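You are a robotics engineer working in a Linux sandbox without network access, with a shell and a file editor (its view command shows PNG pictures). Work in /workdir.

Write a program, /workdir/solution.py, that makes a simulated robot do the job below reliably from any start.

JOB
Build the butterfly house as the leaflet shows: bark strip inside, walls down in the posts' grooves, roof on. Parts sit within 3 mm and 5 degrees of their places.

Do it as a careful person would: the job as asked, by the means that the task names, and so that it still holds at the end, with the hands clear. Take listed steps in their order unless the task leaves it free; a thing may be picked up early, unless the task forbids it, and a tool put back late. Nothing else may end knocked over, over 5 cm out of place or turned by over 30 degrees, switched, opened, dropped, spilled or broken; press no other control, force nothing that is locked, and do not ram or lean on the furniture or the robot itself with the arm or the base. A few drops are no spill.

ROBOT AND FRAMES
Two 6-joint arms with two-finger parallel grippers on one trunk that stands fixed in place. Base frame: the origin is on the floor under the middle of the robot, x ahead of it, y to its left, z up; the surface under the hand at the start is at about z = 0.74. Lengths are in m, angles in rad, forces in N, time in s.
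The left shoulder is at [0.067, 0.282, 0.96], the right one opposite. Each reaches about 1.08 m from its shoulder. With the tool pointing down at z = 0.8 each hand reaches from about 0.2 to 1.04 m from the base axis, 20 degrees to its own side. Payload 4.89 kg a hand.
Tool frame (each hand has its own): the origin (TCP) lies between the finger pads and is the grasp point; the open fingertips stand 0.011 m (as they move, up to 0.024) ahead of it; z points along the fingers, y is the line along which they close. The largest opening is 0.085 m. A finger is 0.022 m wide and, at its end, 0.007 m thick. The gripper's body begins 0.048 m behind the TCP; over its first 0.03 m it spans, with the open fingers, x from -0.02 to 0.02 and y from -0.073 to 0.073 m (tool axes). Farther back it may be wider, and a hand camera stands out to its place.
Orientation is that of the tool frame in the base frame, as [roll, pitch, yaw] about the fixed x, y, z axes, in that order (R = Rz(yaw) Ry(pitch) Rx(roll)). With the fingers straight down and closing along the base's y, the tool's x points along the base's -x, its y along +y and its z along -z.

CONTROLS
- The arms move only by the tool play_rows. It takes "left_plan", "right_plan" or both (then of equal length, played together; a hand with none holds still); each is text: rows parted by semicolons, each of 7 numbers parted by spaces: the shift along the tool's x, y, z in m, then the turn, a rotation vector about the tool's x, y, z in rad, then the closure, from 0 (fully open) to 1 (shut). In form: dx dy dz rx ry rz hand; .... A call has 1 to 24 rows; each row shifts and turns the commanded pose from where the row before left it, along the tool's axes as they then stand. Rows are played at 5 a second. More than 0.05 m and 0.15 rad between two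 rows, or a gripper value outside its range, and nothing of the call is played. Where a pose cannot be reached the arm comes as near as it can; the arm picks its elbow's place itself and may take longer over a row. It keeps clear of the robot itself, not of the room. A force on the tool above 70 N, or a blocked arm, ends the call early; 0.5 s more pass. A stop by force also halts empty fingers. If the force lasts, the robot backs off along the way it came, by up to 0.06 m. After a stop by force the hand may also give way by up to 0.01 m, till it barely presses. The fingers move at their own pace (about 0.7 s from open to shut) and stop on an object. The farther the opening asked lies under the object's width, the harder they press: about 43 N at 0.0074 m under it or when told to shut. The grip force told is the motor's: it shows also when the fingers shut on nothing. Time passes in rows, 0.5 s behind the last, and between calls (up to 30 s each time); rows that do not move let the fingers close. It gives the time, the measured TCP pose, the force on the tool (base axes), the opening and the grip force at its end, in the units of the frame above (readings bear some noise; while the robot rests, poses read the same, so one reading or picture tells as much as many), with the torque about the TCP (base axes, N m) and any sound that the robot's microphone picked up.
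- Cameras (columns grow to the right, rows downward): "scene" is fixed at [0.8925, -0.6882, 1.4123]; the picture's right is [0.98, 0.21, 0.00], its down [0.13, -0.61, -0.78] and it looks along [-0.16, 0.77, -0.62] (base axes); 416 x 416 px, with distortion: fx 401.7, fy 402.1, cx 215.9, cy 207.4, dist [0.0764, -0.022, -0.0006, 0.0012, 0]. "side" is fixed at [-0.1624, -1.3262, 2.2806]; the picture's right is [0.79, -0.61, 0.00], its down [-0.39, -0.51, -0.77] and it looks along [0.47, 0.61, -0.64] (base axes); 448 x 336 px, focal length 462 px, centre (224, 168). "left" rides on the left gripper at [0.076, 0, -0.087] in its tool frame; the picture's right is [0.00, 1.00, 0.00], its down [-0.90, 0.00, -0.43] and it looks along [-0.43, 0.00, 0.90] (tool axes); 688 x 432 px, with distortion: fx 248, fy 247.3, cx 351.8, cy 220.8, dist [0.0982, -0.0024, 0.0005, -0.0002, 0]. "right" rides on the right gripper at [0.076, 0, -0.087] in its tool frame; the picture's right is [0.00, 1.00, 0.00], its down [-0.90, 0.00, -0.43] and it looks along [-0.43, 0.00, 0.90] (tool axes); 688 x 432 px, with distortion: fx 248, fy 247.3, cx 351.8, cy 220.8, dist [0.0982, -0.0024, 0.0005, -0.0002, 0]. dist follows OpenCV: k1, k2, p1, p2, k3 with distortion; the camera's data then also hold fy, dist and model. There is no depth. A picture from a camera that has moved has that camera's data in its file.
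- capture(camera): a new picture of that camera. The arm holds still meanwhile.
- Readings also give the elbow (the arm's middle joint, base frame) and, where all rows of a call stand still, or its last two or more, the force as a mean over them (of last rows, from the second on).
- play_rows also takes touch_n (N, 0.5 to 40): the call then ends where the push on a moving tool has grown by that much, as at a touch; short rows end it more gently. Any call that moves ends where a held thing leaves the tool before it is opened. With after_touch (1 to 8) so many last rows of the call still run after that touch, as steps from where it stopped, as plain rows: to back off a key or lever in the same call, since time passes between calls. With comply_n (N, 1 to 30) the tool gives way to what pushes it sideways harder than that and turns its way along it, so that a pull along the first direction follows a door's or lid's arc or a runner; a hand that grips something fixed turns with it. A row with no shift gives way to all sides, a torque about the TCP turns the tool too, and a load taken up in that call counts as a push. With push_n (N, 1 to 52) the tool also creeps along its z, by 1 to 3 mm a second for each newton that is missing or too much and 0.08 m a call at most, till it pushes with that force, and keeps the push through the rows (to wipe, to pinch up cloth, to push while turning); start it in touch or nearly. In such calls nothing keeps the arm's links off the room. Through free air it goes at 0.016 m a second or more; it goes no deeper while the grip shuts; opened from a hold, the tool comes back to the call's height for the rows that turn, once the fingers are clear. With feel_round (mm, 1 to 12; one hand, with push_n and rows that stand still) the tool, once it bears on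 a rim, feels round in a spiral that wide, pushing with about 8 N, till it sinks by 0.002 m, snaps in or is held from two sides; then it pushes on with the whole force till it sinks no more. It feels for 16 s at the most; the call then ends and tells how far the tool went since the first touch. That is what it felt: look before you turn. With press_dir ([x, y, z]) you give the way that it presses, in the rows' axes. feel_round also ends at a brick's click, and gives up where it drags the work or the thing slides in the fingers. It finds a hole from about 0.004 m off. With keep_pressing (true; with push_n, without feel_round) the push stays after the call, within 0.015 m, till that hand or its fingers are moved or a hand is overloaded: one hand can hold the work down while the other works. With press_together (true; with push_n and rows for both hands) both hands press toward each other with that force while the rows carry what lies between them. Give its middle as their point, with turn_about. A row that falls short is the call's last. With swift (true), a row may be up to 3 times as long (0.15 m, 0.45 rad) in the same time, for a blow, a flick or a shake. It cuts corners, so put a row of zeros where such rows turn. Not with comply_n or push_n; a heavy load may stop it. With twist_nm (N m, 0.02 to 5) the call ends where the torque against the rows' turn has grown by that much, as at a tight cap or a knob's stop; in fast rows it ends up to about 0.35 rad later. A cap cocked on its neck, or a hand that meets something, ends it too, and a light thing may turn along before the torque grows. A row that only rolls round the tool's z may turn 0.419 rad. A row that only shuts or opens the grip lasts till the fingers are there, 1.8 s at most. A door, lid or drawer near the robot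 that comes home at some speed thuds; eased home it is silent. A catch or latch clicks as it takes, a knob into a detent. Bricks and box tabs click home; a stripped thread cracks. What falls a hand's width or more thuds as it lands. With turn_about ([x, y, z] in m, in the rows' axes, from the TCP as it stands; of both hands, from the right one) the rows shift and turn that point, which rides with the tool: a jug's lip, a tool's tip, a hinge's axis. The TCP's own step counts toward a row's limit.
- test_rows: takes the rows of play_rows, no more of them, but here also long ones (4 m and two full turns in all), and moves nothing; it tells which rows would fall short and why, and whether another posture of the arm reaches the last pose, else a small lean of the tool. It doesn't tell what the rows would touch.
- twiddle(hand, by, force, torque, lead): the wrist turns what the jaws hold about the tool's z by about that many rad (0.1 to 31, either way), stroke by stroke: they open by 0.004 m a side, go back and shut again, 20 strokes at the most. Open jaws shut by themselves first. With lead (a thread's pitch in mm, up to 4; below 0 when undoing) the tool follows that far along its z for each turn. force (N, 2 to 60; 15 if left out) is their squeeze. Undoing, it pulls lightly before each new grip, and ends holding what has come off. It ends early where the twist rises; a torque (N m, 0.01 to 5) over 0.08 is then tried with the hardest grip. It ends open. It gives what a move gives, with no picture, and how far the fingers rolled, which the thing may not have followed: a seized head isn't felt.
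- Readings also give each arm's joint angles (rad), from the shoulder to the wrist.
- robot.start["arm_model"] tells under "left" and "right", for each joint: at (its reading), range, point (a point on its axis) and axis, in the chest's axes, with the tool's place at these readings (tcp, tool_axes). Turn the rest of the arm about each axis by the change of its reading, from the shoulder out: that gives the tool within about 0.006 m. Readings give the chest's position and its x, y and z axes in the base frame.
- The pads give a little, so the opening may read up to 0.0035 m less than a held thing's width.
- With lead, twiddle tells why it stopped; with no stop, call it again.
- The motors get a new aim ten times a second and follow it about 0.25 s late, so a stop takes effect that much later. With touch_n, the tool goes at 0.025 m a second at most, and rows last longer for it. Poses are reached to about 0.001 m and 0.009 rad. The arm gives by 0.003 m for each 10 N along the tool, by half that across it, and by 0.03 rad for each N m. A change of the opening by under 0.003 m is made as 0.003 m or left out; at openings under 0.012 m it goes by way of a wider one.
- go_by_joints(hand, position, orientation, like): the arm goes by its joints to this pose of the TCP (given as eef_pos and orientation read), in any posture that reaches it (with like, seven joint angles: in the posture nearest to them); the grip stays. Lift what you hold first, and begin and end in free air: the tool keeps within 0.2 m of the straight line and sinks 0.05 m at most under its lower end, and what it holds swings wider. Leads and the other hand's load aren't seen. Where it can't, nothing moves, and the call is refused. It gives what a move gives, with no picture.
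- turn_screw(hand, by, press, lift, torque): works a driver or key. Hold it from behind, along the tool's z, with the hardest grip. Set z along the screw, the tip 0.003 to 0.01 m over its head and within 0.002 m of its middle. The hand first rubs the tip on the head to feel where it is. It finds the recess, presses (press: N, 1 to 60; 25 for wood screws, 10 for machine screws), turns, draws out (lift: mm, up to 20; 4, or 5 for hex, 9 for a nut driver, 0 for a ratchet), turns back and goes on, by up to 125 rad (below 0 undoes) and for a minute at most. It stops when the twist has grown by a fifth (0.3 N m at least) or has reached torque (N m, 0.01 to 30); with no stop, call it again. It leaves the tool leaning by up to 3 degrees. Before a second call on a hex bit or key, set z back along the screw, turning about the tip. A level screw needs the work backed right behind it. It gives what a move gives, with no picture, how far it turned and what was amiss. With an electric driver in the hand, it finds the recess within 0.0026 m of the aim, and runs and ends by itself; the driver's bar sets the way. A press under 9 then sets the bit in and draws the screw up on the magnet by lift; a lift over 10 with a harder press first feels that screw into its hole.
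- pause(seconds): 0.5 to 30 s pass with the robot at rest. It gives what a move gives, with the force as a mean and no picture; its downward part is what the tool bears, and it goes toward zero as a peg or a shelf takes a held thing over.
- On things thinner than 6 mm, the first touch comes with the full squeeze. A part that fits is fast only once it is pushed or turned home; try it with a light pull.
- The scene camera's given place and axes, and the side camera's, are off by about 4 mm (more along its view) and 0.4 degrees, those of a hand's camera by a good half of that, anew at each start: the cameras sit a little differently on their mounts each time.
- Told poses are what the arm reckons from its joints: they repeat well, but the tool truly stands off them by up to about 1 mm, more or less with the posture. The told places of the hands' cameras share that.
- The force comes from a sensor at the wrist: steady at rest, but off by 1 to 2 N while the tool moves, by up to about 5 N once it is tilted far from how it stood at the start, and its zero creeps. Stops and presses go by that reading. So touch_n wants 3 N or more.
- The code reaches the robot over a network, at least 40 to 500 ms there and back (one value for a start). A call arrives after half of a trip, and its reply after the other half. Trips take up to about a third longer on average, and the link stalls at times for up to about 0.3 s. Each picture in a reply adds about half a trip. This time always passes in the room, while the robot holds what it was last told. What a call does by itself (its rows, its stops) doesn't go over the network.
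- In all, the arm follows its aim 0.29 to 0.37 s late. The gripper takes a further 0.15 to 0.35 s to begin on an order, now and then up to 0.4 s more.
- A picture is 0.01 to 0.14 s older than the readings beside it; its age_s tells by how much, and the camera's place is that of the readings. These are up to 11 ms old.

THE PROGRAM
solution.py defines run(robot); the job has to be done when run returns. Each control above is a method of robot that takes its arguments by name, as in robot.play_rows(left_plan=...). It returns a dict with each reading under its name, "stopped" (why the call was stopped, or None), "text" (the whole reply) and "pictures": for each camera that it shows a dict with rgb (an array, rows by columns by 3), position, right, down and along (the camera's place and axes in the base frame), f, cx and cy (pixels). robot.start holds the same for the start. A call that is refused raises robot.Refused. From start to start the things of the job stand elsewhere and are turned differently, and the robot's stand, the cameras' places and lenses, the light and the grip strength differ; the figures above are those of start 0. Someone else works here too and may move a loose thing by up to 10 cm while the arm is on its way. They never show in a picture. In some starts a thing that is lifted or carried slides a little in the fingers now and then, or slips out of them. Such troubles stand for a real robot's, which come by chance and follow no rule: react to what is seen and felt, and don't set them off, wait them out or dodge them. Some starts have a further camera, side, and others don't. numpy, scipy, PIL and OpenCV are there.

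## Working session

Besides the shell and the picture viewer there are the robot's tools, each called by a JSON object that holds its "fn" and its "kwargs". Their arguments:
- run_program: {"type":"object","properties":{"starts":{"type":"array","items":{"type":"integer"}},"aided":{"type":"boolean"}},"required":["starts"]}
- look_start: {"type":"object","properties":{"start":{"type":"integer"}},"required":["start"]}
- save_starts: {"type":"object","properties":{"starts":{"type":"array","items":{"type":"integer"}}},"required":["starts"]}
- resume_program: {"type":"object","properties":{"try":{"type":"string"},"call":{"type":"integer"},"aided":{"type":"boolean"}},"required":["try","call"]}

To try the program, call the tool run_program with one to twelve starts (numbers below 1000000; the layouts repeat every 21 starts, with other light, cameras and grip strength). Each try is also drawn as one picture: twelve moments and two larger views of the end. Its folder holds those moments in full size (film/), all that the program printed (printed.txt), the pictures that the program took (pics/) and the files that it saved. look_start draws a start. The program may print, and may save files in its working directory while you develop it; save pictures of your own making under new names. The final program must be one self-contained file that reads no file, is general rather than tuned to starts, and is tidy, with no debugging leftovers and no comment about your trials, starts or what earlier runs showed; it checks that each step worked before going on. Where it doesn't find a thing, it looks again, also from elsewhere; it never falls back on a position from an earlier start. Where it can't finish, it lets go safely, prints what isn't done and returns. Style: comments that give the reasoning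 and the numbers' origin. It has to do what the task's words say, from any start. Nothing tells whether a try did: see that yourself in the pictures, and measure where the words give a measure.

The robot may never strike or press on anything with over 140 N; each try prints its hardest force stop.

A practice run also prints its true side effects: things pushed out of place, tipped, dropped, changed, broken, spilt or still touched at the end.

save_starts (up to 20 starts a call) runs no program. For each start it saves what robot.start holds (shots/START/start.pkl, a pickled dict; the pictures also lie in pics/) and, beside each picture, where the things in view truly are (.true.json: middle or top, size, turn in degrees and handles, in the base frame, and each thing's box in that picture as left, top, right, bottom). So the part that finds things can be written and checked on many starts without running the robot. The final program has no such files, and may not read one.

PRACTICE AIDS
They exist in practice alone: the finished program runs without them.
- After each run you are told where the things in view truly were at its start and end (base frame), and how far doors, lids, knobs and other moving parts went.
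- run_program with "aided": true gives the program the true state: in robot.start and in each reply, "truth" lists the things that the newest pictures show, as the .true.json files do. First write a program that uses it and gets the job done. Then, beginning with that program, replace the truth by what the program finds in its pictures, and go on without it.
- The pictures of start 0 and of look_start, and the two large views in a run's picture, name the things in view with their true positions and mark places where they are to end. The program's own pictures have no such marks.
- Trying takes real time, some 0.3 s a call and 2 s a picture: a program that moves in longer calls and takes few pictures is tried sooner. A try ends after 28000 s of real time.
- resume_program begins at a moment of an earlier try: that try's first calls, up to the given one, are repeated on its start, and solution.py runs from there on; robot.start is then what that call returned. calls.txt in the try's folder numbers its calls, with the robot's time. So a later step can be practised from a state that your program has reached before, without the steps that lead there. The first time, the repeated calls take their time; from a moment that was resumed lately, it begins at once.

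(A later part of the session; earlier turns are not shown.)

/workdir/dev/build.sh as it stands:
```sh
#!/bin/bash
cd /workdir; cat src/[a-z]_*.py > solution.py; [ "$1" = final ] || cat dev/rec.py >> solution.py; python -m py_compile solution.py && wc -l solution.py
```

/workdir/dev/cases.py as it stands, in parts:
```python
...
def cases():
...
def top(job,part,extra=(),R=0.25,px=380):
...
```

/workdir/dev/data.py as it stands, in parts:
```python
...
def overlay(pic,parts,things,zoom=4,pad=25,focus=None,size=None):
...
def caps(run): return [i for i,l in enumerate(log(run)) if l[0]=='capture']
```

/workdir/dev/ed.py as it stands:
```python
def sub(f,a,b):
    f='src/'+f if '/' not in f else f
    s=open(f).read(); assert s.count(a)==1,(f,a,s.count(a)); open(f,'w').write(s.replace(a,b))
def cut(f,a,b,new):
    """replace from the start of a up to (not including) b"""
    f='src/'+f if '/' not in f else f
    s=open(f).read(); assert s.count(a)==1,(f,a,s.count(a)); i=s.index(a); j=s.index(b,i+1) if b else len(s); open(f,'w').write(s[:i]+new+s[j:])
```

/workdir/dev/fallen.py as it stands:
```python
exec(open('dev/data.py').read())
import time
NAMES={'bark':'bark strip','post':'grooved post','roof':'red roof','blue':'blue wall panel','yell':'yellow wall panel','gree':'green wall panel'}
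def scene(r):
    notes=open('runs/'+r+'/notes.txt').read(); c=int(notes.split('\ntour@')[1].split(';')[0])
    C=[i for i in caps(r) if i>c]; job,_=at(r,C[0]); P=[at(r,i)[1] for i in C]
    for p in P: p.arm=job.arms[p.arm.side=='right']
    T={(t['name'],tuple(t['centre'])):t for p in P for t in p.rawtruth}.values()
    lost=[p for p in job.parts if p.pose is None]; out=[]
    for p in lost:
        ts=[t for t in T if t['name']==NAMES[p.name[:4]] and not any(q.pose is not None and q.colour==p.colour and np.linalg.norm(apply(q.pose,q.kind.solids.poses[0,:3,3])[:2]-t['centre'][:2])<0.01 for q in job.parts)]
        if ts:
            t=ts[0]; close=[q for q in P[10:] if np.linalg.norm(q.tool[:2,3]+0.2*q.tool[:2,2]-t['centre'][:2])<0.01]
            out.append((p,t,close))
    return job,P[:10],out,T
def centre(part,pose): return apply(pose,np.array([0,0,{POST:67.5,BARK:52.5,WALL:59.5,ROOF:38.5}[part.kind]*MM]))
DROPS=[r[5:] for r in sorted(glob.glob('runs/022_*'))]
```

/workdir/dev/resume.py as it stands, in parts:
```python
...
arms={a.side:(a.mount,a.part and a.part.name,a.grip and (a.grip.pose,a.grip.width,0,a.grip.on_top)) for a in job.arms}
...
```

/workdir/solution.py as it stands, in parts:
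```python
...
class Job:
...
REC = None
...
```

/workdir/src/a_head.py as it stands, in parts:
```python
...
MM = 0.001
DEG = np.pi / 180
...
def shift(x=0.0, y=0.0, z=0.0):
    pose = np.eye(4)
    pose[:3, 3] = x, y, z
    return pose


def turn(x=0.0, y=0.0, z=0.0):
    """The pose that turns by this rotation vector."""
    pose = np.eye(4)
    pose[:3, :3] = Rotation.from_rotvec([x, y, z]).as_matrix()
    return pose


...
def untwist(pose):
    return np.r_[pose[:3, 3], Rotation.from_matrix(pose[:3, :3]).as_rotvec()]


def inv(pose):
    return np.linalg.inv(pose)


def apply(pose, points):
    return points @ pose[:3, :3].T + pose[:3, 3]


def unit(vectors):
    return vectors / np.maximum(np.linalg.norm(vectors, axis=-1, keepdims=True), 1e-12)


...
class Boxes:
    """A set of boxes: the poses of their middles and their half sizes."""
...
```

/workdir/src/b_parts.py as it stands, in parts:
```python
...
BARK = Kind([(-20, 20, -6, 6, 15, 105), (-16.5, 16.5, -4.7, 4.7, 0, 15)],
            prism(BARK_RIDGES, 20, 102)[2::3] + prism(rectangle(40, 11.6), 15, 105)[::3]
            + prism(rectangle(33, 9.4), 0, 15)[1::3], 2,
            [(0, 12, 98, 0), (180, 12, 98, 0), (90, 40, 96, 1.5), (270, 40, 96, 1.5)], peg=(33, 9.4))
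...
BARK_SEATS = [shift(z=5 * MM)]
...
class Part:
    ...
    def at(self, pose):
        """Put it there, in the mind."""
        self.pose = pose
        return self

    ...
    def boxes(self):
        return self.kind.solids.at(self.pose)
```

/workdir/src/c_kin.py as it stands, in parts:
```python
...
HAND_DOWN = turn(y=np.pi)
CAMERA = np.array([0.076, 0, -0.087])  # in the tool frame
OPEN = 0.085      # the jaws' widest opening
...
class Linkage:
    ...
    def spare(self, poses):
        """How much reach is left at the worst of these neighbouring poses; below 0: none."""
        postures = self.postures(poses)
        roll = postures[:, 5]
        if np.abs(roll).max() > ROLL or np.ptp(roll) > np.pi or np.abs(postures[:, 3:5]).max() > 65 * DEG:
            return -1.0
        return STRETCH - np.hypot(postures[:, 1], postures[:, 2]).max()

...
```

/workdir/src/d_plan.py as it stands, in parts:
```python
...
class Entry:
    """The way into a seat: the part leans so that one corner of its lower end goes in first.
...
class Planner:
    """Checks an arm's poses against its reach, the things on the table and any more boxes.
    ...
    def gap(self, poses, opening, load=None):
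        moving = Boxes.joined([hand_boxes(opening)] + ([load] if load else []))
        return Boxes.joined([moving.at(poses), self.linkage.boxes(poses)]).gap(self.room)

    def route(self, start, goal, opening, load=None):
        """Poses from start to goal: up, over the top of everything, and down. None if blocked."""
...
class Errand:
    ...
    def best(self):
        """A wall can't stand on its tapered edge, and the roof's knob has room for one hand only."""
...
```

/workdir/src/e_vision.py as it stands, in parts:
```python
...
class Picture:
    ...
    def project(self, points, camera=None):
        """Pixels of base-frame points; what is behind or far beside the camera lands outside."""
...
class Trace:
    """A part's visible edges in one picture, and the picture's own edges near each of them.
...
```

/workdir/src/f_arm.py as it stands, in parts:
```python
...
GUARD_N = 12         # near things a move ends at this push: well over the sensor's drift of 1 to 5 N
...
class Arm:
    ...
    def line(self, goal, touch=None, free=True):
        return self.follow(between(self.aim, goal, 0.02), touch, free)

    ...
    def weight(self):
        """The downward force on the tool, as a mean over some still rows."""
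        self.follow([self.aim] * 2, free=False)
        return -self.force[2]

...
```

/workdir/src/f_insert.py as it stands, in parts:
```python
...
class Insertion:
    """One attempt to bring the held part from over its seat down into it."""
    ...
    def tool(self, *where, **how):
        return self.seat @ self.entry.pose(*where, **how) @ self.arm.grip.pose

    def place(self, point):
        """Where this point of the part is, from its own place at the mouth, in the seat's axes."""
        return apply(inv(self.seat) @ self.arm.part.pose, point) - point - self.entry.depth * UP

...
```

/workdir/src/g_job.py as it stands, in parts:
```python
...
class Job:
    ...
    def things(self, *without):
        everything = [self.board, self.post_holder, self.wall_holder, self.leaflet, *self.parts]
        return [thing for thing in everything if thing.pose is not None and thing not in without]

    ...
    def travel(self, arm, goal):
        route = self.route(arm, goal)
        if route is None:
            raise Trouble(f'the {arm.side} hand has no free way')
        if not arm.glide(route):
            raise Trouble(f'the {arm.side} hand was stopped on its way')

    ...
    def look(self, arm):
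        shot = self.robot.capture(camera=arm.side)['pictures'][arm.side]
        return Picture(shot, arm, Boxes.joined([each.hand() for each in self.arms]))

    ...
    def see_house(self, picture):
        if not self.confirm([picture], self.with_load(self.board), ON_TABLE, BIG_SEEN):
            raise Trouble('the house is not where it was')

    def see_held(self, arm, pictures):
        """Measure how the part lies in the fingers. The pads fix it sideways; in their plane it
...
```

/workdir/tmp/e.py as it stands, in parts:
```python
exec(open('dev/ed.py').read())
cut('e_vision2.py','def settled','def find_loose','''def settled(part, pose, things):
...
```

View /workdir/tmp/m.png

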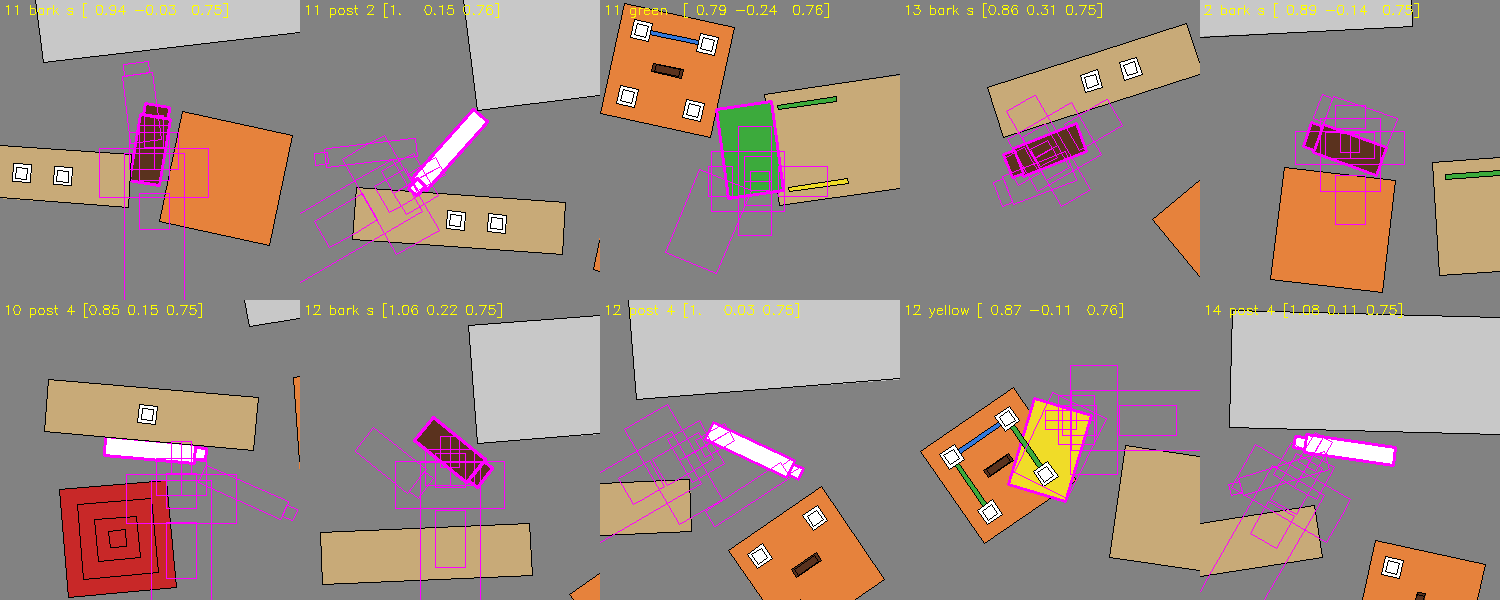

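```bash
cd /workdir; cat > dev/drops.py <<'EOF'
_rnd = None; _todo = None; _put = Job.put
def _put2(self, part, plan):
    global DROP, _rnd, _todo
    if _rnd is None:
        _rnd = np.random.default_rng(int(abs(REC.start['left_eef_pos'][0]) * 1e4))
        _todo = WHICH(self, _rnd)
    def hook(arm, rows):
        global DROP
        DROP = None; _todo.remove(part)
        return int(_rnd.integers(0, len(rows) - 4))
    DROP = hook if part in _todo else None
    try: return _put(self, part, plan)
    finally: DROP = None
Job.put = _put2
WHICH = lambda job, r: [job.bark, job.posts[r.integers(4)], *[job.walls[i] for i in r.permutation(4)[:2]]] + [job.roof] * int(r.random() < 0.4)
EOF
cat > dev/res.py <<'EOF'
"""Prints, for runs, the troubles and (aided) the true end errors of the parts."""
import sys,glob,re,json,pickle,numpy as np
for r in sorted(glob.glob('runs/%s*'%sys.argv[1])):
    n=open(r+'/notes.txt').read()
    print(r[5:],'again',n.count('again'),'|',' | '.join(x.split('@')[0] for x in re.findall(r'TROUBLE ([^\n]*)',n)),'|',open(r+'/printed.txt').read().strip().split('\n')[-2:])
EOF
dev/build.sh; cat dev/drops.py >> solution.py
```

```text
1916 solution.py
```

{"fn": "run_program", "kwargs": {"starts": [0,13], "aided": true}}

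```text
start 0: the program ran to its end; ended at 1369 s after 529 calls; force stops 0; side effects: house post on the floor; picture: runs/024_start0/film.png
truly, at the start (base frame, m): cedar floor board middle [0.692, -0.128, 0.75], turned -171.0 degrees; grooved post middle [0.907, 0.353, 0.822], turned 80.0 degrees; grooved post middle [0.897, 0.299, 0.822], turned 170.0 degrees; grooved post middle [0.887, 0.245, 0.822], turned 80.0 degrees; grooved post middle [0.877, 0.191, 0.822], turned -10.0 degrees; bark strip middle [0.971, 0.344, 0.792], turned 119.0 degrees; yellow wall panel middle [0.852, -0.127, 0.807], turned -102.0 degrees; green wall panel middle [0.827, -0.245, 0.807], turned -102.0 degrees; green wall panel middle [0.96, -0.15, 0.807], turned -102.0 degrees; blue wall panel middle [0.934, -0.268, 0.807], turned -102.0 degrees; red roof middle [0.708, 0.226, 0.778], turned 126.0 degrees; post holder middle [0.886, 0.24, 0.755], turned -100.0 degrees; wall holder middle [0.893, -0.197, 0.755], turned -102.0 degrees
truly, at the end (base frame, m): cedar floor board middle [0.689, -0.118, 0.75], turned -171.0 degrees; grooved post middle [0.727, -0.067, 0.812], turned -171.0 degrees; grooved post middle [0.638, -0.08, 0.812], turned -81.0 degrees; grooved post middle [0.74, -0.156, 0.812], turned 99.0 degrees; grooved post middle [0.401, -0.545, 0.012], turned -96.0 degrees; bark strip middle [0.689, -0.118, 0.797], turned -171.0 degrees; yellow wall panel middle [0.852, -0.127, 0.807], turned -102.0 degrees; green wall panel middle [0.827, -0.245, 0.807], turned -102.0 degrees; green wall panel middle [0.96, -0.15, 0.807], turned -102.0 degrees; blue wall panel middle [0.934, -0.268, 0.807], turned -102.0 degrees; red roof middle [0.708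, 0.226, 0.778], turned 126.0 degrees
Setback: the bark strip slipped out of the left hand.
Setback: the bark strip does not go in.
Setback: the bark strip slipped out of the right hand.
Setback: the post 4 slipped out of the left hand.
Setback: the post 4 is not to be seen.
Setback: the post 4 is not to be seen.
Setback: the post 4 is not to be seen.
Setback: the post 4 is not to be seen.
Setback: the post 4 is not to be seen.
Setback: the post 4 is not to be seen.
Not done, still to go in: post 4, blue wall, green wall 1, green wall 2, yellow wall, roof.
calls 530 pictures 164 cpu 178

start 13: the program ran to its end; ended at 1591 s after 602 calls; force stops 0; side effects: none; picture: runs/024_start13/film.png
truly, at the start (base frame, m): cedar floor board middle [0.754, 0.062, 0.75], turned 129.0 degrees; grooved post middle [0.918, 0.355, 0.822], turned 108.0 degrees; grooved post middle [0.935, 0.303, 0.822], turned -162.0 degrees; grooved post middle [0.952, 0.251, 0.822], turned 108.0 degrees; grooved post middle [0.969, 0.198, 0.822], turned 18.0 degrees; bark strip middle [0.856, 0.521, 0.792], turned -23.0 degrees; yellow wall panel middle [0.858, -0.181, 0.807], turned -118.0 degrees; green wall panel middle [0.802, -0.287, 0.807], turned -118.0 degrees; green wall panel middle [0.955, -0.233, 0.807], turned -118.0 degrees; blue wall panel middle [0.899, -0.338, 0.807], turned -118.0 degrees; red roof middle [0.714, 0.305, 0.778], turned -86.0 degrees; wall holder middle [0.878, -0.26, 0.755], turned -118.0 degrees
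truly, at the end (base frame, m): cedar floor board middle [0.754, 0.059, 0.75], turned 129.0 degrees; grooved post middle [0.748, -0.004, 0.812], turned 39.0 degrees; grooved post middle [0.691, 0.066, 0.812], turned -51.0 degrees; grooved post middle [0.818, 0.053, 0.812], turned 129.0 degrees; grooved post middle [0.761, 0.123, 0.812], turned -142.0 degrees; bark strip middle [0.754, 0.06, 0.797], turned -51.0 degrees; yellow wall panel middle [0.855, -0.179, 0.808], turned -118.0 degrees; green wall panel middle [0.725, 0.094, 0.819], turned 40.0 degrees; green wall panel middle [0.908, -0.208, 0.789], turned -118.0 degrees; blue wall panel middle [0.719, 0.031, 0.819], turned -51.0 degrees; red roof middle [0.714, 0.305, 0.778], turned -86.0 degrees
Setback: the bark strip slipped out of the left hand.
Setback: the post 3 slipped out of the left hand.
Setback: the green wall 1 slipped out of the right hand.
Setback: the green wall 1 does not seem to be home.
Setback: the green wall 2 slipped out of the right hand.
Not done, still to go in: green wall 2, yellow wall, roof.
calls 603 pictures 138 cpu 133
```

```bash
cd /workdir; head -n 14 runs/024_start0/notes.txt | cut -c1-700; echo ......; cut -c1-520 runs/024_start13/notes.txt
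```

```text
survey@0; roof 0.57; floor  0.54; 0.34 0.47 0.33 0.47; wall h 0.44; 0.33 0.33; post h 0.44; 0.26 0.41; bark s 0.62; blue w 0.74; green  0.76; green  0.72; yellow 0.74; leafle 0.47; 
bark strip left cost 2.1 w 40 z [ 0.    0.17 -0.98] [-1. -1.]@26; bark st 0.79 [0.2 -0.4 -0.2 0.2 0.0 0.9]; w 1.4; DROP bark strip; 
TROUBLE the bark strip slipped out of the left hand@36; 
survey@39; floor b 0.68 [-0.1 -0.4 0.5 0.0 0.0 0.0]; wall ho 0.75 [-0.1 -0.2 0.4 0.0 0.0 -0.0]; post ho 0.73 [0.3 -0.7 0.2 0.0 0.0 0.1]; 
stray bark strip guesses 0@62; 1.37/0.31 1.13/-0.12; loose 0.68 at [0.838 0.064 0.746] up [ 0.74 -0.67 -0.01]; 
bark strip left cost 5.0 w 40 z [ 0. -1.  0.] passed@76; 
bark strip right cost 0.3 w 12 z [ 0.09  0.   -1.  ] [1. 1.]@76; bark st 0.60 [0.8 -0.5 0.1 -0.2 -0.2 0.0]; w 0.6; held 0.60 [-0.5 0.2 0.6 -0.1 -0.1 -0.0]; bark st 0.66 [1.5 0.7 -0.2 0.2 -0.4 -0.5]; held 0.67 [-0.0 0.2 0.0 0.2 -0.1 -0.1]; floor b 0.87 [-0.0 0.4 -0.3 0.0 0.0 -0.0]; touch 1 err -2.0 F 0.3; slide 0 h -1.1 F [ 0.3  0.  -0.2]; again; held 0.69 [0.2 0.2 -0.1 0.1 0.2 0.0]; floor b 0.87 [-0.3 -0.6 -0.0 0.0 0.0 0.1]; touch 1 err -2.1 F 0.7; slide 0 h -0.7 F [-0.3 -0.2 -0.2]; again; held 0.64 [-0.0 -0.3 -0.3 -0.1 0.1 0.1]; floor b 0.86 [-0.1 -0.0 0.1 0.0 0.0 -0.0]; touch 1 err -1.7 F 0.5; slide 0 h -0.8 F [-0.3  0.  -0.5]; again; held 0.66 [-0.0 0.1 -0.1 0.1 0.0 -0.0]; floor b 0.86 [-
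TROUBLE the bark strip does not go in@121; 
survey@121; floor b 0.70 [-0.2 -0.4 0.5 0.0 0.0 -0.0]; 
bark strip right cost 0.2 w 12 z [ 0.09  0.   -1.  ] [-1.  1.]@133; held 0.59 [0.3 -0.1 0.1 -0.1 0.2 -0.1]; floor b 0.81 [0.8 0.1 -0.1 0.0 0.0 0.0]; touch 1 err -2.2 F 1.1; slide 0 h -1.4 F [-0.6  0.9 -1.2]; again; held 0.60 [-0.1 -0.0 -0.2 0.0 -0.0 -0.1]; floor b 0.82 [2.3 -3.5 -0.1 0.0 0.0 -0.4]; touch 1 err -1.6 F 1.0; slide 0 h -0.9 F [ 0.9  1.3 -0.4]; again; held 0.64 [0.0 0.3 0.1 0.1 -0.0 -0.1]; floor b 0.80 [0.4 -0.7 -0.1 0.0 0.0 -0.0]; touch 1 err -1.9 F 0.4; slide 0 h -0.8 F [ 0.7  0.7 -0.3]; again; 
TROUBLE the bark strip slipped out of the right hand@151; 
survey@154; floor b 0.63 [1.6 -1.4 -0.0 0.0 0.0 0.1]; wall ho 0.72 [-0.1 -0.1 0.1 0.0 0.0 0.0]; post ho 0.70 [-0.2 0.4 0.0 0.0 0.0 -0.0]; 
stray bark strip guesses 1@181; 1.39/0.00 1.22/-0.10; loose 0.69 at [ 0.687 -0.122  0.805] up [-0.    0.01  1.  ]; 
......

survey@0; roof 0.62; floor  0.57; 0.49 0.36 0.48 0.36; wall h 0.46; 0.45 0.45; post h 0.47; 0.33 0.24; bark s 0.73; blue w 0.70; green  0.75; green  0.69; yellow 0.67; leafle 0.54; 
bark strip left cost 0.0 w 12 z [-0.26  0.   -0.97] [-1. -1.]@25; bark st 0.72 [-0.5 0.4 -0.2 0.1 0.2 -0.9]; w 0.6; DROP bark strip; 
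TROUBLE the bark strip slipped out of the left hand@35; 
survey@38; floor b 0.65 [0.2 -0.1 0.7 0.0 0.0 0.1]; wall ho 0.76 [-0.2 -0.3 0.4 0.0 0.0 -0.0]; post ho 0.69 [0.4 -0.2 -0.0 0.0 0.0 0.0]; 
stray bark strip guesses 0@61; 1.42/0.27 1.15/-0.11; loose 0.71 at [0.813 0.222 0.746] up [-0.79 -0.62  0.  ]; 
bark strip left cost 4.9 w 40 z [0. 1. 0.] passed@73; 
bark strip right cost 0.1 w 12 z [ 0.26  0.   -0.97] [1. 1.]@73; bark st 0.73 [0.5 0.1 0.1 0.1 -0.1 0.0]; w 0.8; held 0.51 [-0.5 0.0 0.1 -0.1 -0.0 0.1]; bark st 0.68 [-0.7 -0.9 -0.9 -0.4 0.8 0.5]; held 0.66 [-0.2 0.0 0.7 -0.1 -0.9 0.1]; floor b 0.67 [0.1 0.5 -0.1 0.0 0.0 -0.0]; touch 1 err -1.7 F 0.2; slide 1 h -8.7 F [-0.1  0.   0.3]; home 1 0.3 F [-0.2  0.3  1.1]; floor b 0.55 [-2.1 -2.4 0.1 0.0 0.0 -0.2]; bark st 0.72 [0.1 -0.2 -2.3 -0.4 0.7 0.7]; 
post 1 left cost 0.0 w 24 z [-0.26  0.   -0.97] [-1. -1.]@109; post ho 0.78 [-0.3 0.5 0.3 0.0 0.0 0.0]; w 0.9; held 0.56 [-0.1 0.4 -0.3 -0.1 -0.0 0.1]; floor b 0.78 [0.5 0.8 0.2 0.0 0.0 0.1]; touch 1 err -0.7 F 0.1; slide 1 h -8.0 F [-0.2  0.   0.3]; home 1 0.3 F [-0.1 -0.4  1. ]; floor b 0.72 [1.7 -1.8 -0.3 0.0 0.0 0.1]; post 1 0.67 [-0.1 -0.4 -0.1 -0.2 0.1 -0.3]; 
post 2 left cost 0.0 w 24 z [ 0.    0.26 -0.97] [-1. -1.]@129; post ho 0.81 [-0.4 -0.2 0.2 0.0 0.0 -0.0]; w 1.0; held 0.63 [-0.2 -0.4 0.2 -0.4 0.1 -0.0]; floor b 0.68 [-0.0 -1.4 -0.5 0.0 0.0 -0.0]; touch 1 err -0.3 F 0.2; slide 1 h -7.9 F [ 0.  -1.  -0.7]; home 1 0.2 F [ 0.7 -0.1  0.7]; floor b 0.64 [-3.2 -2.1 0.1 0.0 0.0 0.1]; post 2 0.69 [-0.0 -0.0 -0.0 -0.2 0.2 0.1]; 
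post 3 left cost 0.0 w 24 z [-0.34  0.   -0.94] [-1. -1.]@148; post ho 0.80 [-0.3 0.3 0.1 0.0 0.0 0.0]; w 1.0; DROP post 3; 
TROUBLE the post 3 slipped out of the left hand@157; 
survey@160; floor b 0.70 [0.1 0.2 0.1 0.0 0.0 -0.0]; wall ho 0.65 [-0.1 0.5 -0.6 0.0 0.0 0.0]; post ho 0.67 [0.6 -0.5 -0.2 0.0 0.0 -0.1]; 
stray post 3 guesses 0@184; 1.27/0.31 1.16/0.22 1.09/-0.12 1.21/-0.02 1.17/0.44 1.26/0.53 1.26/0.25 1.13/0.17; loose 0.63 at [0.861 0.197 0.752] up [ 0.34  0.94 -0.  ]; 
post 3 left cost 4.3 w 24 z [-1.  0. -0.] passed@198; 
post 3 right cost 0.5 w 24 z [-0.   -0.34 -0.94] [-1. -1.]@198; post 3 0.71 [-0.2 0.2 -0.1 0.0 0.1 -0.2]; w 0.7; held 0.72 [0.2 0.1 -0.8 0.1 -0.3 -0.1]; post 3 0.69 [-0.6 -0.3 0.1 -0.3 0.3 0.3]; held 0.61 [-0.1 -0.4 0.2 -0.4 0.3 0.0]; floor b 0.69 [0.1 -0.3 -0.1 0.0 0.0 -0.1]; touch 1 err -0.4 F 0.0; slide 1 h -8.0 F [0.6 2.2 1.1]; home 1 -0.0 F [0.3 1.8 1.6]; floor b 0.75 [2.5 3.0 -0.4 0.0 0.0 0.1]; post 3 0.64 [-0.1 -0.0 -0.5 0.2 -0.1 -0.4]; 
post 4 left cost 0.0 w 24 z [ 0.34  0.   -0.94] [-1. -1.]@233; post ho 0.69 [0.1 -0.2 0.3 0.0 0.0 -0.0]; w 1.3; held 0.63 [-0.4 0.5 -0.1 -0.3 -0.1 0.0]; floor b 0.69 [0.6 0.6 0.5 0.0 0.0 -0.1]; touch 1 err -0.1 F 0.4; slide 1 h -7.9 F [0.4 0.9 0.1]; home 1 0.3 F [-0.3  0.5  1.3]; floor b 0.67 [-3.1 2.2 0.1 0.0 0.0 0.3]; post 4 0.79 [0.1 0.5 -0.6 0.1 0.1 0.9]; 
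blue wall right cost 0.0 w 6 z [-0.26  0.   -0.97] [1. 0.]@255; blue wa 0.85 [-0.6 -0.2 0.2 -0.1 0.1 0.1]; w 0.6; held 0.83 [-0.2 -0.3 -0.5 -0.1 -0.1 0.0]; floor b 0.70 [-0.6 -0.1 -0.5 0.0 0.0 -0.1]; peck -3.3 -0.1 h -8.3; peck 1.0 0.2 h -18.2; home 1 0.7 F [-0.3  0.3  1.4]; floor b 0.67 [0.0 -0.2 0.4 0.0 0.0 0.4]; blue wa 0.96 [0.0 0.0 0.1 -0.0 -0.0 -0.3]; 
green wall 1 right cost 0.9 w 6 z [ 0.  0. -1.] [-1.  0.]@279; green w 0.86 [0.3 -0.2 0.1 0.0 -0.0 0.2]; w 0.7; DROP green wall 1; 
TROUBLE the green wall 1 slipped out of the right hand@290; 
survey@293; floor b 0.69 [-0.4 -0.1 -0.0 0.0 0.0 -0.0]; wall ho 0.71 [0.0 -0.4 0.4 0.0 0.0 0.1]; post ho 0.73 [-0.1 0.5 -0.4 0.0 0.0 0.1]; 
stray green wall 1 guesses 0@319; 1.49/-0.20 1.50/0.28; loose 0.75 at [ 0.74  -0.082  0.755] up [0.39 0.89 0.22]; 
green wall 1 right cost 5.9 w 79 z [ 0. -1.  0.] passed@335; 
green wall 1 left cost 1.4 w 6 z [ 0.  0. -1.] [1. 0.]@335; green w 0.75 [-0.7 0.0 -0.1 0.0 0.0 0.0]; w 1.4; held 0.84 [0.1 -0.1 -0.4 0.2 0.4 0.3]; green w 0.77 [0.1 -0.6 -0.2 0.3 0.2 -0.3]; held 0.80 [-0.2 0.2 -0.8 0.0 -0.4 0.0]; floor b 0.74 [0.4 0.2 -0.2 0.0 0.0 -0.1]; peck -3.1 0.0 h -8.4; peck -0.2 -0.1 h -17.9; home 1 0.2 F [ 0.8 -0.1  1.3]; floor b 0.71 [-0.2 0.3 0.2 0.0 0.0 -0.0]; green w 0.81 [-0.1 -0.1 2.7 0.2 -0.4 -0.1]; 
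TROUBLE the green wall 1 does not seem to be home@373; 
survey@373; floor b 0.63 [0.1 -0.6 -0.3 0.0 0.0 -0.1]; wall ho 0.76 [0.1 -0.2 0.5 0.0 0.0 -0.1]; post ho 0.74 [-0.1 -0.3 0.3 0.0 0.0 -0.0]; 
stray green wall 1 guesses 1@397; 1.40/0.16 1.44/0.04; loose 0.70 at [0.724 0.096 0.819] up [-0.03  0.04  1.  ]; 
green wall 1 left cost 2.5 w 6 z [ 0.57  0.   -0.82] [1. 0.]@406; green w 0.71 [-0.0 -0.1 0.0 0.0 0.0 0.1]; w 0.8; held 0.71 [0.7 -0.9 -0.4 -0.1 0.4 0.2]; floor b 0.59 [5.9 -0.3 0.0 0.0 0.0 -0.2]; peck -3.8 0.1 h -8.9; peck 0.7 0.3 h -17.7; home 1 0.1 F [ 1.1 -0.6  0.8]; floor b 0.61 [0.3 0.4 -0.2 0.0 0.0 -0.1]; green w 0.67 [-0.0 0.0 -0.3 -0.1 0.0 0.6]; 
green wall 2 right cost 0.7 w 6 z [-0.26  0.   -0.97] [1. 0.]@429; green w 0.86 [-0.3 0.3 0.0 -0.2 -0.0 0.2]; w 0.6; DROP green wall 2; 
TROUBLE the green wall 2 slipped out of the right hand@439; 
survey@442; floor b 0.68 [-0.7 0.2 0.5 0.0 0.0 0.1]; wall ho 0.64 [-0.0 0.2 -0.2 0.0 0.0 0.1]; post ho 0.71 [0.2 -0.1 -0.1 0.0 0.0 -0.0]; 
stray green wall 2 guesses 0@467; 1.54/-0.17 1.54/0.27; loose 0.77 at [ 0.908 -0.207  0.791] up [-0.83  0.44  0.33]; 
green wall 2 right cost 0.1 w 0 z [ 0.04  0.91 -0.4 ] drag [-0.01 -0.08  0.  ]@476; 1.56/-0.11 1.58/0.13; 
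green wall 2 right cost 0.1 w 0 z [-0.04 -0.92 -0.39] drag [-0.02 -0.14  0.  ]@499; 1.51/0.04 1.58/-0.11; 
green wall 2 right cost 0.1 w 0 z [ 0.03  0.92 -0.39] drag [-0.02 -0.14  0.  ]@519; 1.52/-0.11 1.54/0.01; 
green wall 2 right cost 0.1 w 0 z [ 0.03  0.93 -0.38] drag [-0.02 -0.14  0.  ]@539; 1.59/-0.15 1.59/0.10; 
green wall 2 right cost 0.1 w 0 z [ 0.04  0.93 -0.38] drag [-0.02 -0.12  0.  ]@559; 1.53/-0.19 1.58/0.22; 
green wall 2 right cost 0.1 w 0 z [ 0.04  0.93 -0.37] drag [ 0.02 -0.14  0.  ]@581; 1.05/0.00 1.03/0.02; 
```

```bash
cd /workdir; python dev/show.py 024_start13 476 492 green; cat > tmp/t5.py <<'EOF'
exec(open('dev/cases.py').read())
r='024_start13'; C=[c for c in caps(r) if 467<c<500]; print(C)
ims=[]
for c in C[:3]:
    job,p=at(r,c); job2,_=at(r,477); part=job2.walls[2]
    ims.append(overlay(p,[part],job2.things(),pad=70,size=460))
ims.append(top(job2,part,R=0.18,px=460))
cv2.imwrite('tmp/m.png',np.hstack([cv2.copyMakeBorder(i,0,470-i.shape[0],0,4,0) for i in ims]))
EOF
python tmp/t5.py
```

```text
476 cap right ([0.909, -0.208, 0.79], -118.0, 71, [4.2, -23.5, 205.0])
477 1240 r [0.907, -0.2246, 0.9471] [0.2, 1.4, 0.4] 0.0851  24  
478 1244 r [0.9118, -0.2077, 0.8842] [0.5, 1.4, 0.2] 0.0851  16  
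479 1246 r [0.9117, -0.2077, 0.8842] [0.2, 1.7, 0.3] 0.0  2  
480 1250 r [0.9174, -0.2082, 0.825] [0.1, 1.4, 0.6] 0.0 12 4  
481 1252 r [0.9177, -0.2085, 0.8177] [0.2, 1.6, 0.8] 0.0 3.5 9 row 8 (right): touch 
482 1256 r [0.903, -0.2862, 0.8175] [0.1, 1.7, 0.0] 0.0 12 17  
483 1257 r [0.9029, -0.2862, 0.8268] [0.1, 1.0, 0.0] 0.0  2  
484 1259 r [0.9029, -0.2862, 0.8269] [0.2, 1.1, 0.1] 0.0108  2  
485 1260 r [0.8977, -0.2865, 0.8913] [0.4, 1.9, -0.3] 0.0108  5  
486 1262 r [0.8977, -0.2864, 0.8913] [0.4, 1.6, -0.2] 0.0851  2  
487 1267 r [0.4477, -0.5482, 1.0791] [0.7, 1.4, -0.1] 0.0851  22  
488 1273 l [0.8531, 0.0831, 0.9577] [0.2, 0.5, -0.1] 0.0848  24  
489 1276 l [0.8406, -0.233, 0.8952] [0.8, 0.5, -0.4] 0.0848  12  
490 cap left ([0.909, -0.208, 0.789], -118.0, 72, [-35.6, -65.9, 104.7])
491 1282 l [0.7288, 0.3771, 1.0055] [0.9, 0.3, -0.4] 0.0848  24  
492 1285 l [0.4511, 0.5493, 1.08] [0.5, 0.4, -0.2] 0.0848  13  
[469, 471, 473, 476, 490, 494, 496, 499]
```

View /workdir/tmp/m.png

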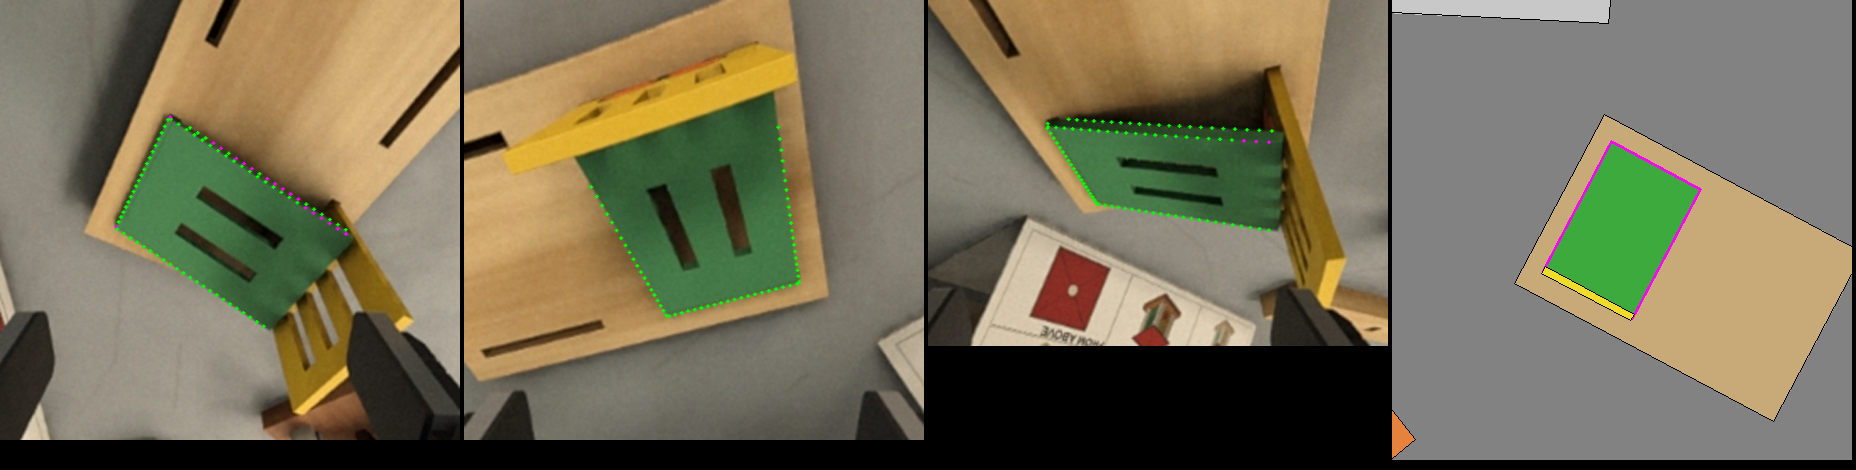

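```bash
cd /workdir; grep -h "^bark" runs/02[01]_*/notes.txt | grep -o "touch 1 err [-0-9.]* F [-0-9.]*; slide [01] h [-0-9.]*\|home [01] [-0-9.]*\|w [0-9]* slant [-0-9]*\|seated [^]]*" | tr '\n' ';' | sed 's/;w /\nw /g; s/touch 1 //g'; echo; cat > tmp/t5.py <<'EOF'
exec(open('dev/cases.py').read())
r='024_start0'; C=[c for c in caps(r) if 76<c<125]; print(C)
ims=[]
for c in C[:4]:
    job,p=at(r,c); job2,_=at(r,c,True); part=job2.bark
    if c==C[0]: print([t for t in p.rawtruth if 'bark' in t['name']])
    px=p.project(apply(part.pose,np.array([[0,0,0.012]])))[0]; lo=(px-[45,35]).astype(int); z=6
    im=cv2.resize(p.raw[lo[1]:lo[1]+70,lo[0]:lo[0]+90,::-1],None,fx=z,fy=z,interpolation=cv2.INTER_CUBIC)
    im=np.clip(im.astype(float)*1.7,0,255).astype(np.uint8); im2=im.copy()
    for q in Trace(p,part,Boxes([],[]),3).pixels: cv2.circle(im2,tuple(((q-lo+0.5)*z).astype(int).tolist()),2,(0,255,0),-1)
    ims.append(np.vstack([im,im2]))
cv2.imwrite('tmp/m.png',np.hstack(ims))
EOF
python tmp/t5.py
```

```text
w 40 slant 40;err -0.4 F 0.6; slide 1 h -8.5;home 1 1.0;seated 0.56 [0.2 0.2 -0.6 -0.3 0.1 0.1
w 12 slant 15;err 0.8 F 0.8; slide 0 h -1.8;err 0.8 F 0.0; slide 0 h -1.9;err 2.2 F 0.1; slide 0 h -1.7;err 2.0 F 0.3; slide 0 h -1.3;err 1.8 F 0.6; slide 0 h -1.3
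w 12 slant 25;err -1.1 F 0.9; slide 1 h -7.9;home 1 0.9;seated 0.65 [0.0 -0.1 -0.8 -0.0 0.1 0.3
w 40 slant 10;err -0.3 F 0.1; slide 1 h -7.8;home 1 -0.1;seated 0.54 [-0.2 0.3 -1.4 -0.2 0.1 0.1
w 12 slant 15;err -0.7 F 0.7; slide 1 h -7.7;home 1 0.6;seated 0.61 [0.1 -0.3 -1.3 -0.1 0.6 -0.5
w 12 slant 15;err -1.4 F 0.5; slide 1 h -8.1;home 1 0.4;seated 0.65 [0.0 -0.0 -1.6 -0.1 0.2 0.5
w 12 slant -20;err -3.9 F 0.8; slide 1 h -8.1;home 1 -0.2;seated 0.61 [0.0 0.1 -2.5 -0.1 0.0 0.5
w 12 slant 15;err -0.9 F 1.0; slide 1 h -8.3;home 1 0.0;seated 0.75 [0.0 0.2 -0.8 0.3 0.1 -0.5
w 12 slant 35;err -0.5 F 1.2; slide 0 h -1.4;err -0.7 F 1.1; slide 0 h -1.2;err -0.8 F -0.6; slide 1 h -8.4;home 1 0.2;seated 0.69 [0.0 -0.1 -0.7 -0.3 0.2 0.8
w 12 slant -30;err -3.0 F 0.3; slide 1 h -8.5;home 1 -0.3;seated 0.49 [0.1 0.1 -1.1 -0.1 0.1 0.1
w 12 slant 45;err -0.5 F 0.2; slide 1 h -8.1;home 1 0.2;seated 0.73 [0.1 -0.3 -0.5 0.1 0.1 0.1
w 12 slant 15;err -0.6 F -0.2; slide 0 h -1.3;err -1.0 F 1.2; slide 0 h -1.4;err -1.2 F 0.0; slide 0 h -1.2;err -1.1 F -0.2; slide 0 h -1.1;err -1.2 F -0.1; slide 0 h -1.5
w 12 slant 15;err -1.4 F 0.4; slide 1 h -8.4;home 1 0.3;seated 0.65 [0.0 0.1 -1.0 0.0 0.1 0.2;
[81, 88, 91, 102, 107, 112, 117, 124]
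[{'name': 'bark strip', 'centre': [0.832, 0.069, 0.746], 'size': [0.04, 0.012, 0.105], 'yaw': -132.0, 'tilt': 90, 'foot_top_z': [0.74, 0.752]}]
```

View /workdir/tmp/m.png

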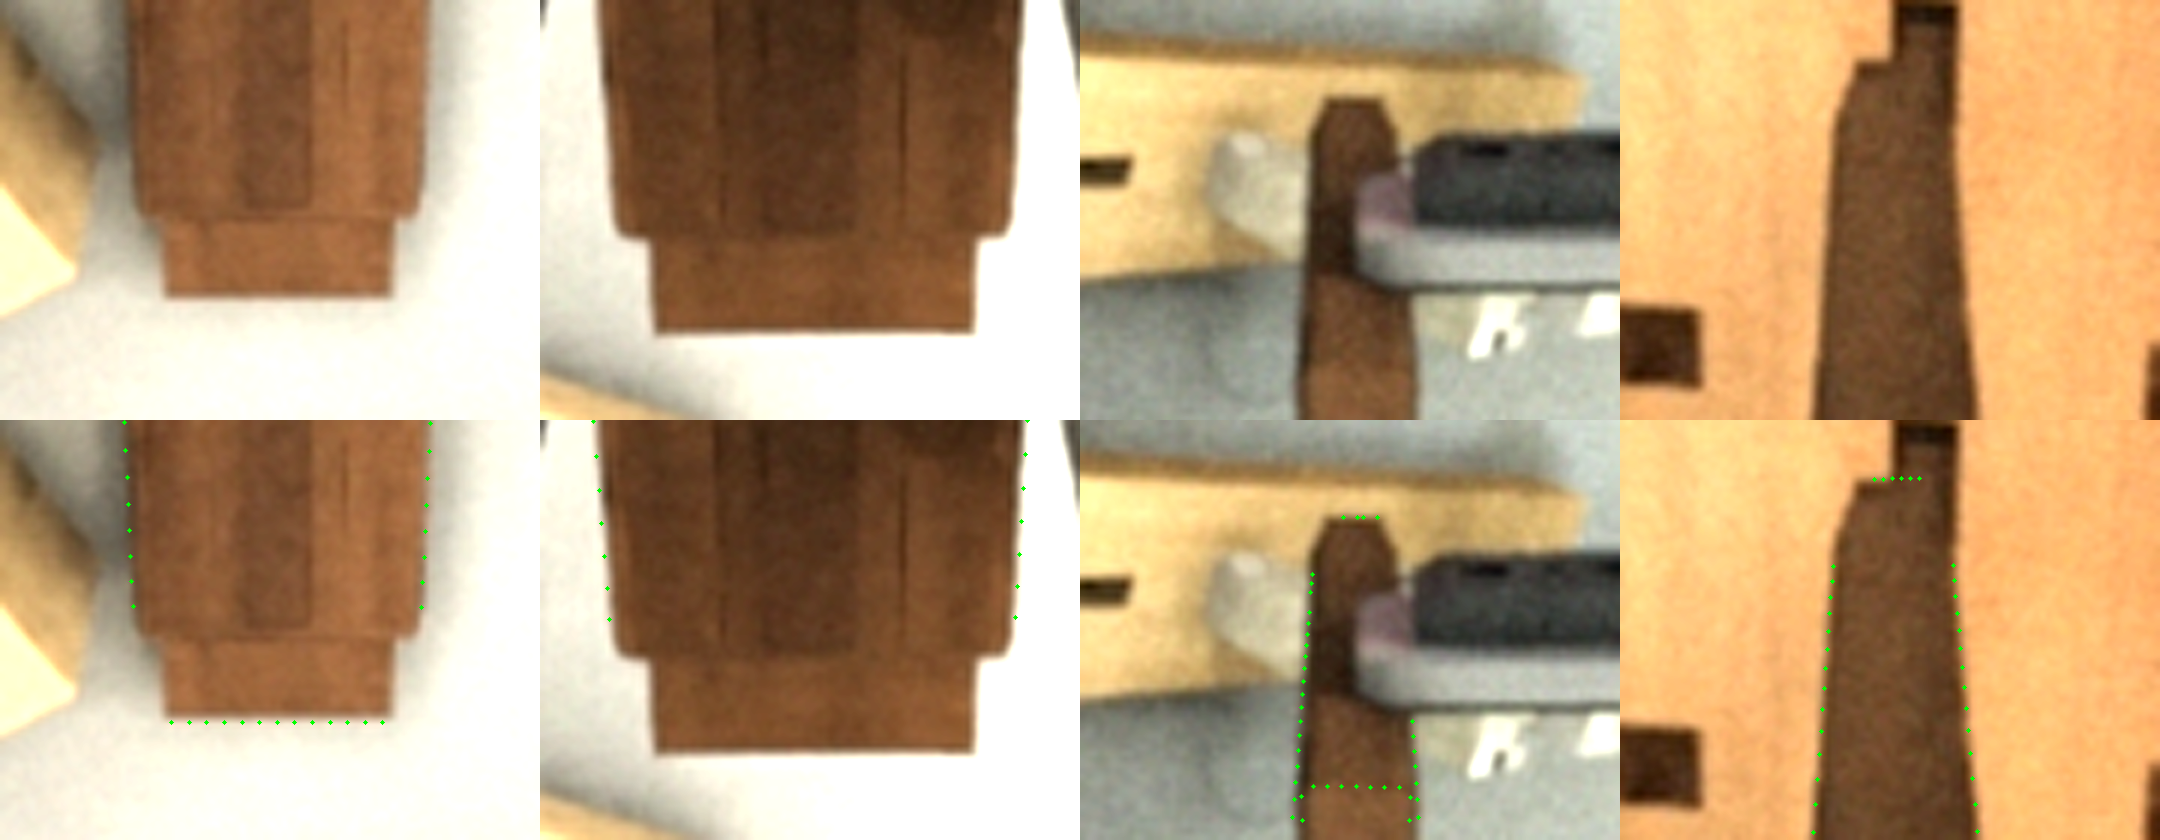

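```bash
cd /workdir; python dev/show.py 024_start0 101 107 bark; cat > tmp/b1.py <<'EOF'
def _build(self):
    arm, spy, part = self.arms[1], self.arms[0], self.bark
    picture = self.look(arm); self.see_held(arm, [picture]); self.see_house(picture)
    seats = [self.board.pose @ BARK_SEATS[0] @ s for s in BARK.turns]
    seat = min(seats, key=lambda s: np.linalg.norm(untwist(inv(s) @ part.pose)[3:]))
    entry = Entry(BARK, (1, 1)); ins = Insertion(arm, seat, entry, 0)
    point = apply(seat, np.array([0, 0, 0.016])); best = None
    planner = Planner(spy.linkage, self.things(part), arm.boxes())
    for heading, slant, back in itertools.product(range(0, 360, 10), (50, 55, 60, 63), (0.07, 0.09, 0.12)):
        pose = shift(*point) @ turn(z=heading * DEG) @ turn(y=-slant * DEG) @ shift(z=back) @ shift(0.03, 0, 0) @ HAND_DOWN
        if spy.linkage.spare(pose) > 0 and planner.gap([pose], OPEN) > 0.012:
            eye = apply(inv(seat), apply(pose, CAMERA)) - [0, 0, 0.016]
            score = abs(unit(eye)[0]) - 3 * np.linalg.norm(eye)
            if best is None or score > best[0]: best = (score, pose, eye)
    print(best[2]); self.travel(spy, best[1])
    dip = 1.16 * MM
    def rep(tag):
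        w = arm.weight(); self.look(spy)
        print(tag, np.round(ins.place(entry.corner) / MM, 1), np.round(seat[:3, :3].T @ (arm.force - f0), 1), len(REC.log) - 1)
    arm.line(ins.tool(2 * MM, -3 * MM)); arm.weight(); f0 = arm.force; rep('over')
    for h, out in ((-1.5, -3), (-3, -3), (-4, -3), (-4, -1), (-4, 1), (-4, 3), (-6, 3)):
        arm.line(ins.tool(h * MM, out * MM), free=False); rep('%.1f %.1f' % (h, out))
Job.build = _build
Job.finish = lambda self: None
EOF
python dev/resume.py 024_start0 101 tmp/b1.py
```

```text
101 274 r [0.7013, -0.1093, 0.8895] [0.1, 0.2, 0.1] 0.0121  17  
102 cap right ([0.696, -0.118, 0.846], -171.0, 12, [5.1, -0.5, 44.4])
103 276 r [0.6968, -0.1129, 0.8638] [0.2, 0.5, 0.4] 0.0121 12 3  
104 279 r [0.7001, -0.114, 0.856] [0.4, 0.1, 0.7] 0.0121 3.5 11 row 10 (right): touch 
105 282 r [0.7028, -0.1113, 0.8562] [0.3, 0.0, -0.2] 0.0121 8 13 row 10 (right): touch 
106 283 r [0.7031, -0.1105, 0.8877] [0.0, 0.5, -0.7] 0.0121  3  
107 cap right ([0.698, -0.118, 0.844], -171.0, 11, [5.3, -0.0, 44.3])
1916 solution.py
```

{"fn": "resume_program", "kwargs": {"try": "024_start0", "call": 101, "aided": true}}

```text
start 0: the program crashed; ended at 274 s after 1 calls; force stops 0; side effects: house bark is still touched; picture: runs/025_start0/film.png
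truly, at the start (base frame, m): cedar floor board middle [0.692, -0.128, 0.75], turned -171.0 degrees; grooved post middle [0.907, 0.353, 0.822], turned 80.0 degrees; grooved post middle [0.897, 0.299, 0.822], turned 170.0 degrees; grooved post middle [0.887, 0.245, 0.822], turned 80.0 degrees; grooved post middle [0.877, 0.191, 0.822], turned -10.0 degrees; bark strip middle [0.971, 0.344, 0.792], turned 119.0 degrees; yellow wall panel middle [0.852, -0.127, 0.807], turned -102.0 degrees; green wall panel middle [0.827, -0.245, 0.807], turned -102.0 degrees; green wall panel middle [0.96, -0.15, 0.807], turned -102.0 degrees; blue wall panel middle [0.934, -0.268, 0.807], turned -102.0 degrees; red roof middle [0.708, 0.226, 0.778], turned 126.0 degrees; post holder middle [0.886, 0.24, 0.755], turned -100.0 degrees; wall holder middle [0.893, -0.197, 0.755], turned -102.0 degrees
truly, at the end (base frame, m): cedar floor board middle [0.692, -0.128, 0.75], turned -171.0 degrees; grooved post middle [0.907, 0.353, 0.822], turned 80.0 degrees; grooved post middle [0.897, 0.299, 0.822], turned 170.0 degrees; grooved post middle [0.887, 0.245, 0.822], turned 80.0 degrees; grooved post middle [0.877, 0.191, 0.822], turned -10.0 degrees; bark strip middle [0.696, -0.118, 0.846], turned -171.0 degrees; yellow wall panel middle [0.852, -0.127, 0.807], turned -102.0 degrees; green wall panel middle [0.827, -0.245, 0.807], turned -102.0 degrees; green wall panel middle [0.96, -0.15, 0.807], turned -102.0 degrees; blue wall panel middle [0.934, -0.268, 0.807], turned -102.0 degrees; red roof middle [0.708, 0.226, 0.778], turned 126.0 degrees; wall holder middle [0.893, -0.197, 0.755], turned -102.0 degrees; post holder middle [0.886, 0.24, 0.755], turned -100.0 degrees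; leaflet middle [1.142, -0.15, 0.873], turned -101.0 degrees
[-0.16074736 -0.00279098  0.03029021]
calls 2 pictures 1 cpu 1
Traceback (most recent call last):
  File "solution.py", line 1892, in run
    try: _run(REC)
         ~~~~^^^^^
  File "solution.py", line 1859, in run
    job.build()
    ~~~~~~~~~^^
  File "solution.py", line 1944, in _build
    print(best[2]); self.travel(spy, best[1])
                    ~~~~~~~~~~~^^^^^^^^^^^^^^
  File "solution.py", line 1474, in travel
    raise Trouble(f'the {arm.side} hand has no free way')
<run_path>.Trouble: the left hand has no free way
```

```bash
cd /workdir; wc -l src/*; python - <<'EOF'
exec(open('dev/ed.py').read())
sub('tmp/b1.py',"planner.gap([pose], OPEN) > 0.012:","planner.gap([pose, pose @ shift(z=-0.06)], OPEN) > 0.012 and spy.linkage.spare(pose @ shift(z=-0.12)) > 0 and self.route(spy, pose @ shift(z=-0.12)) is not None:")
sub('tmp/b1.py',"self.travel(spy, best[1])","self.travel(spy, best[1] @ shift(z=-0.12)); spy.line(best[1], GUARD_N)")
EOF
python dev/resume.py 024_start0 101 tmp/b1.py
```

```text
  136 src/a_head.py
  143 src/b_parts.py
  101 src/c_kin.py
  390 src/d_plan.py
  406 src/e_vision.py
  106 src/f_arm.py
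  115 src/f_insert.py
  468 src/g_job.py
 1865 total
1916 solution.py
```

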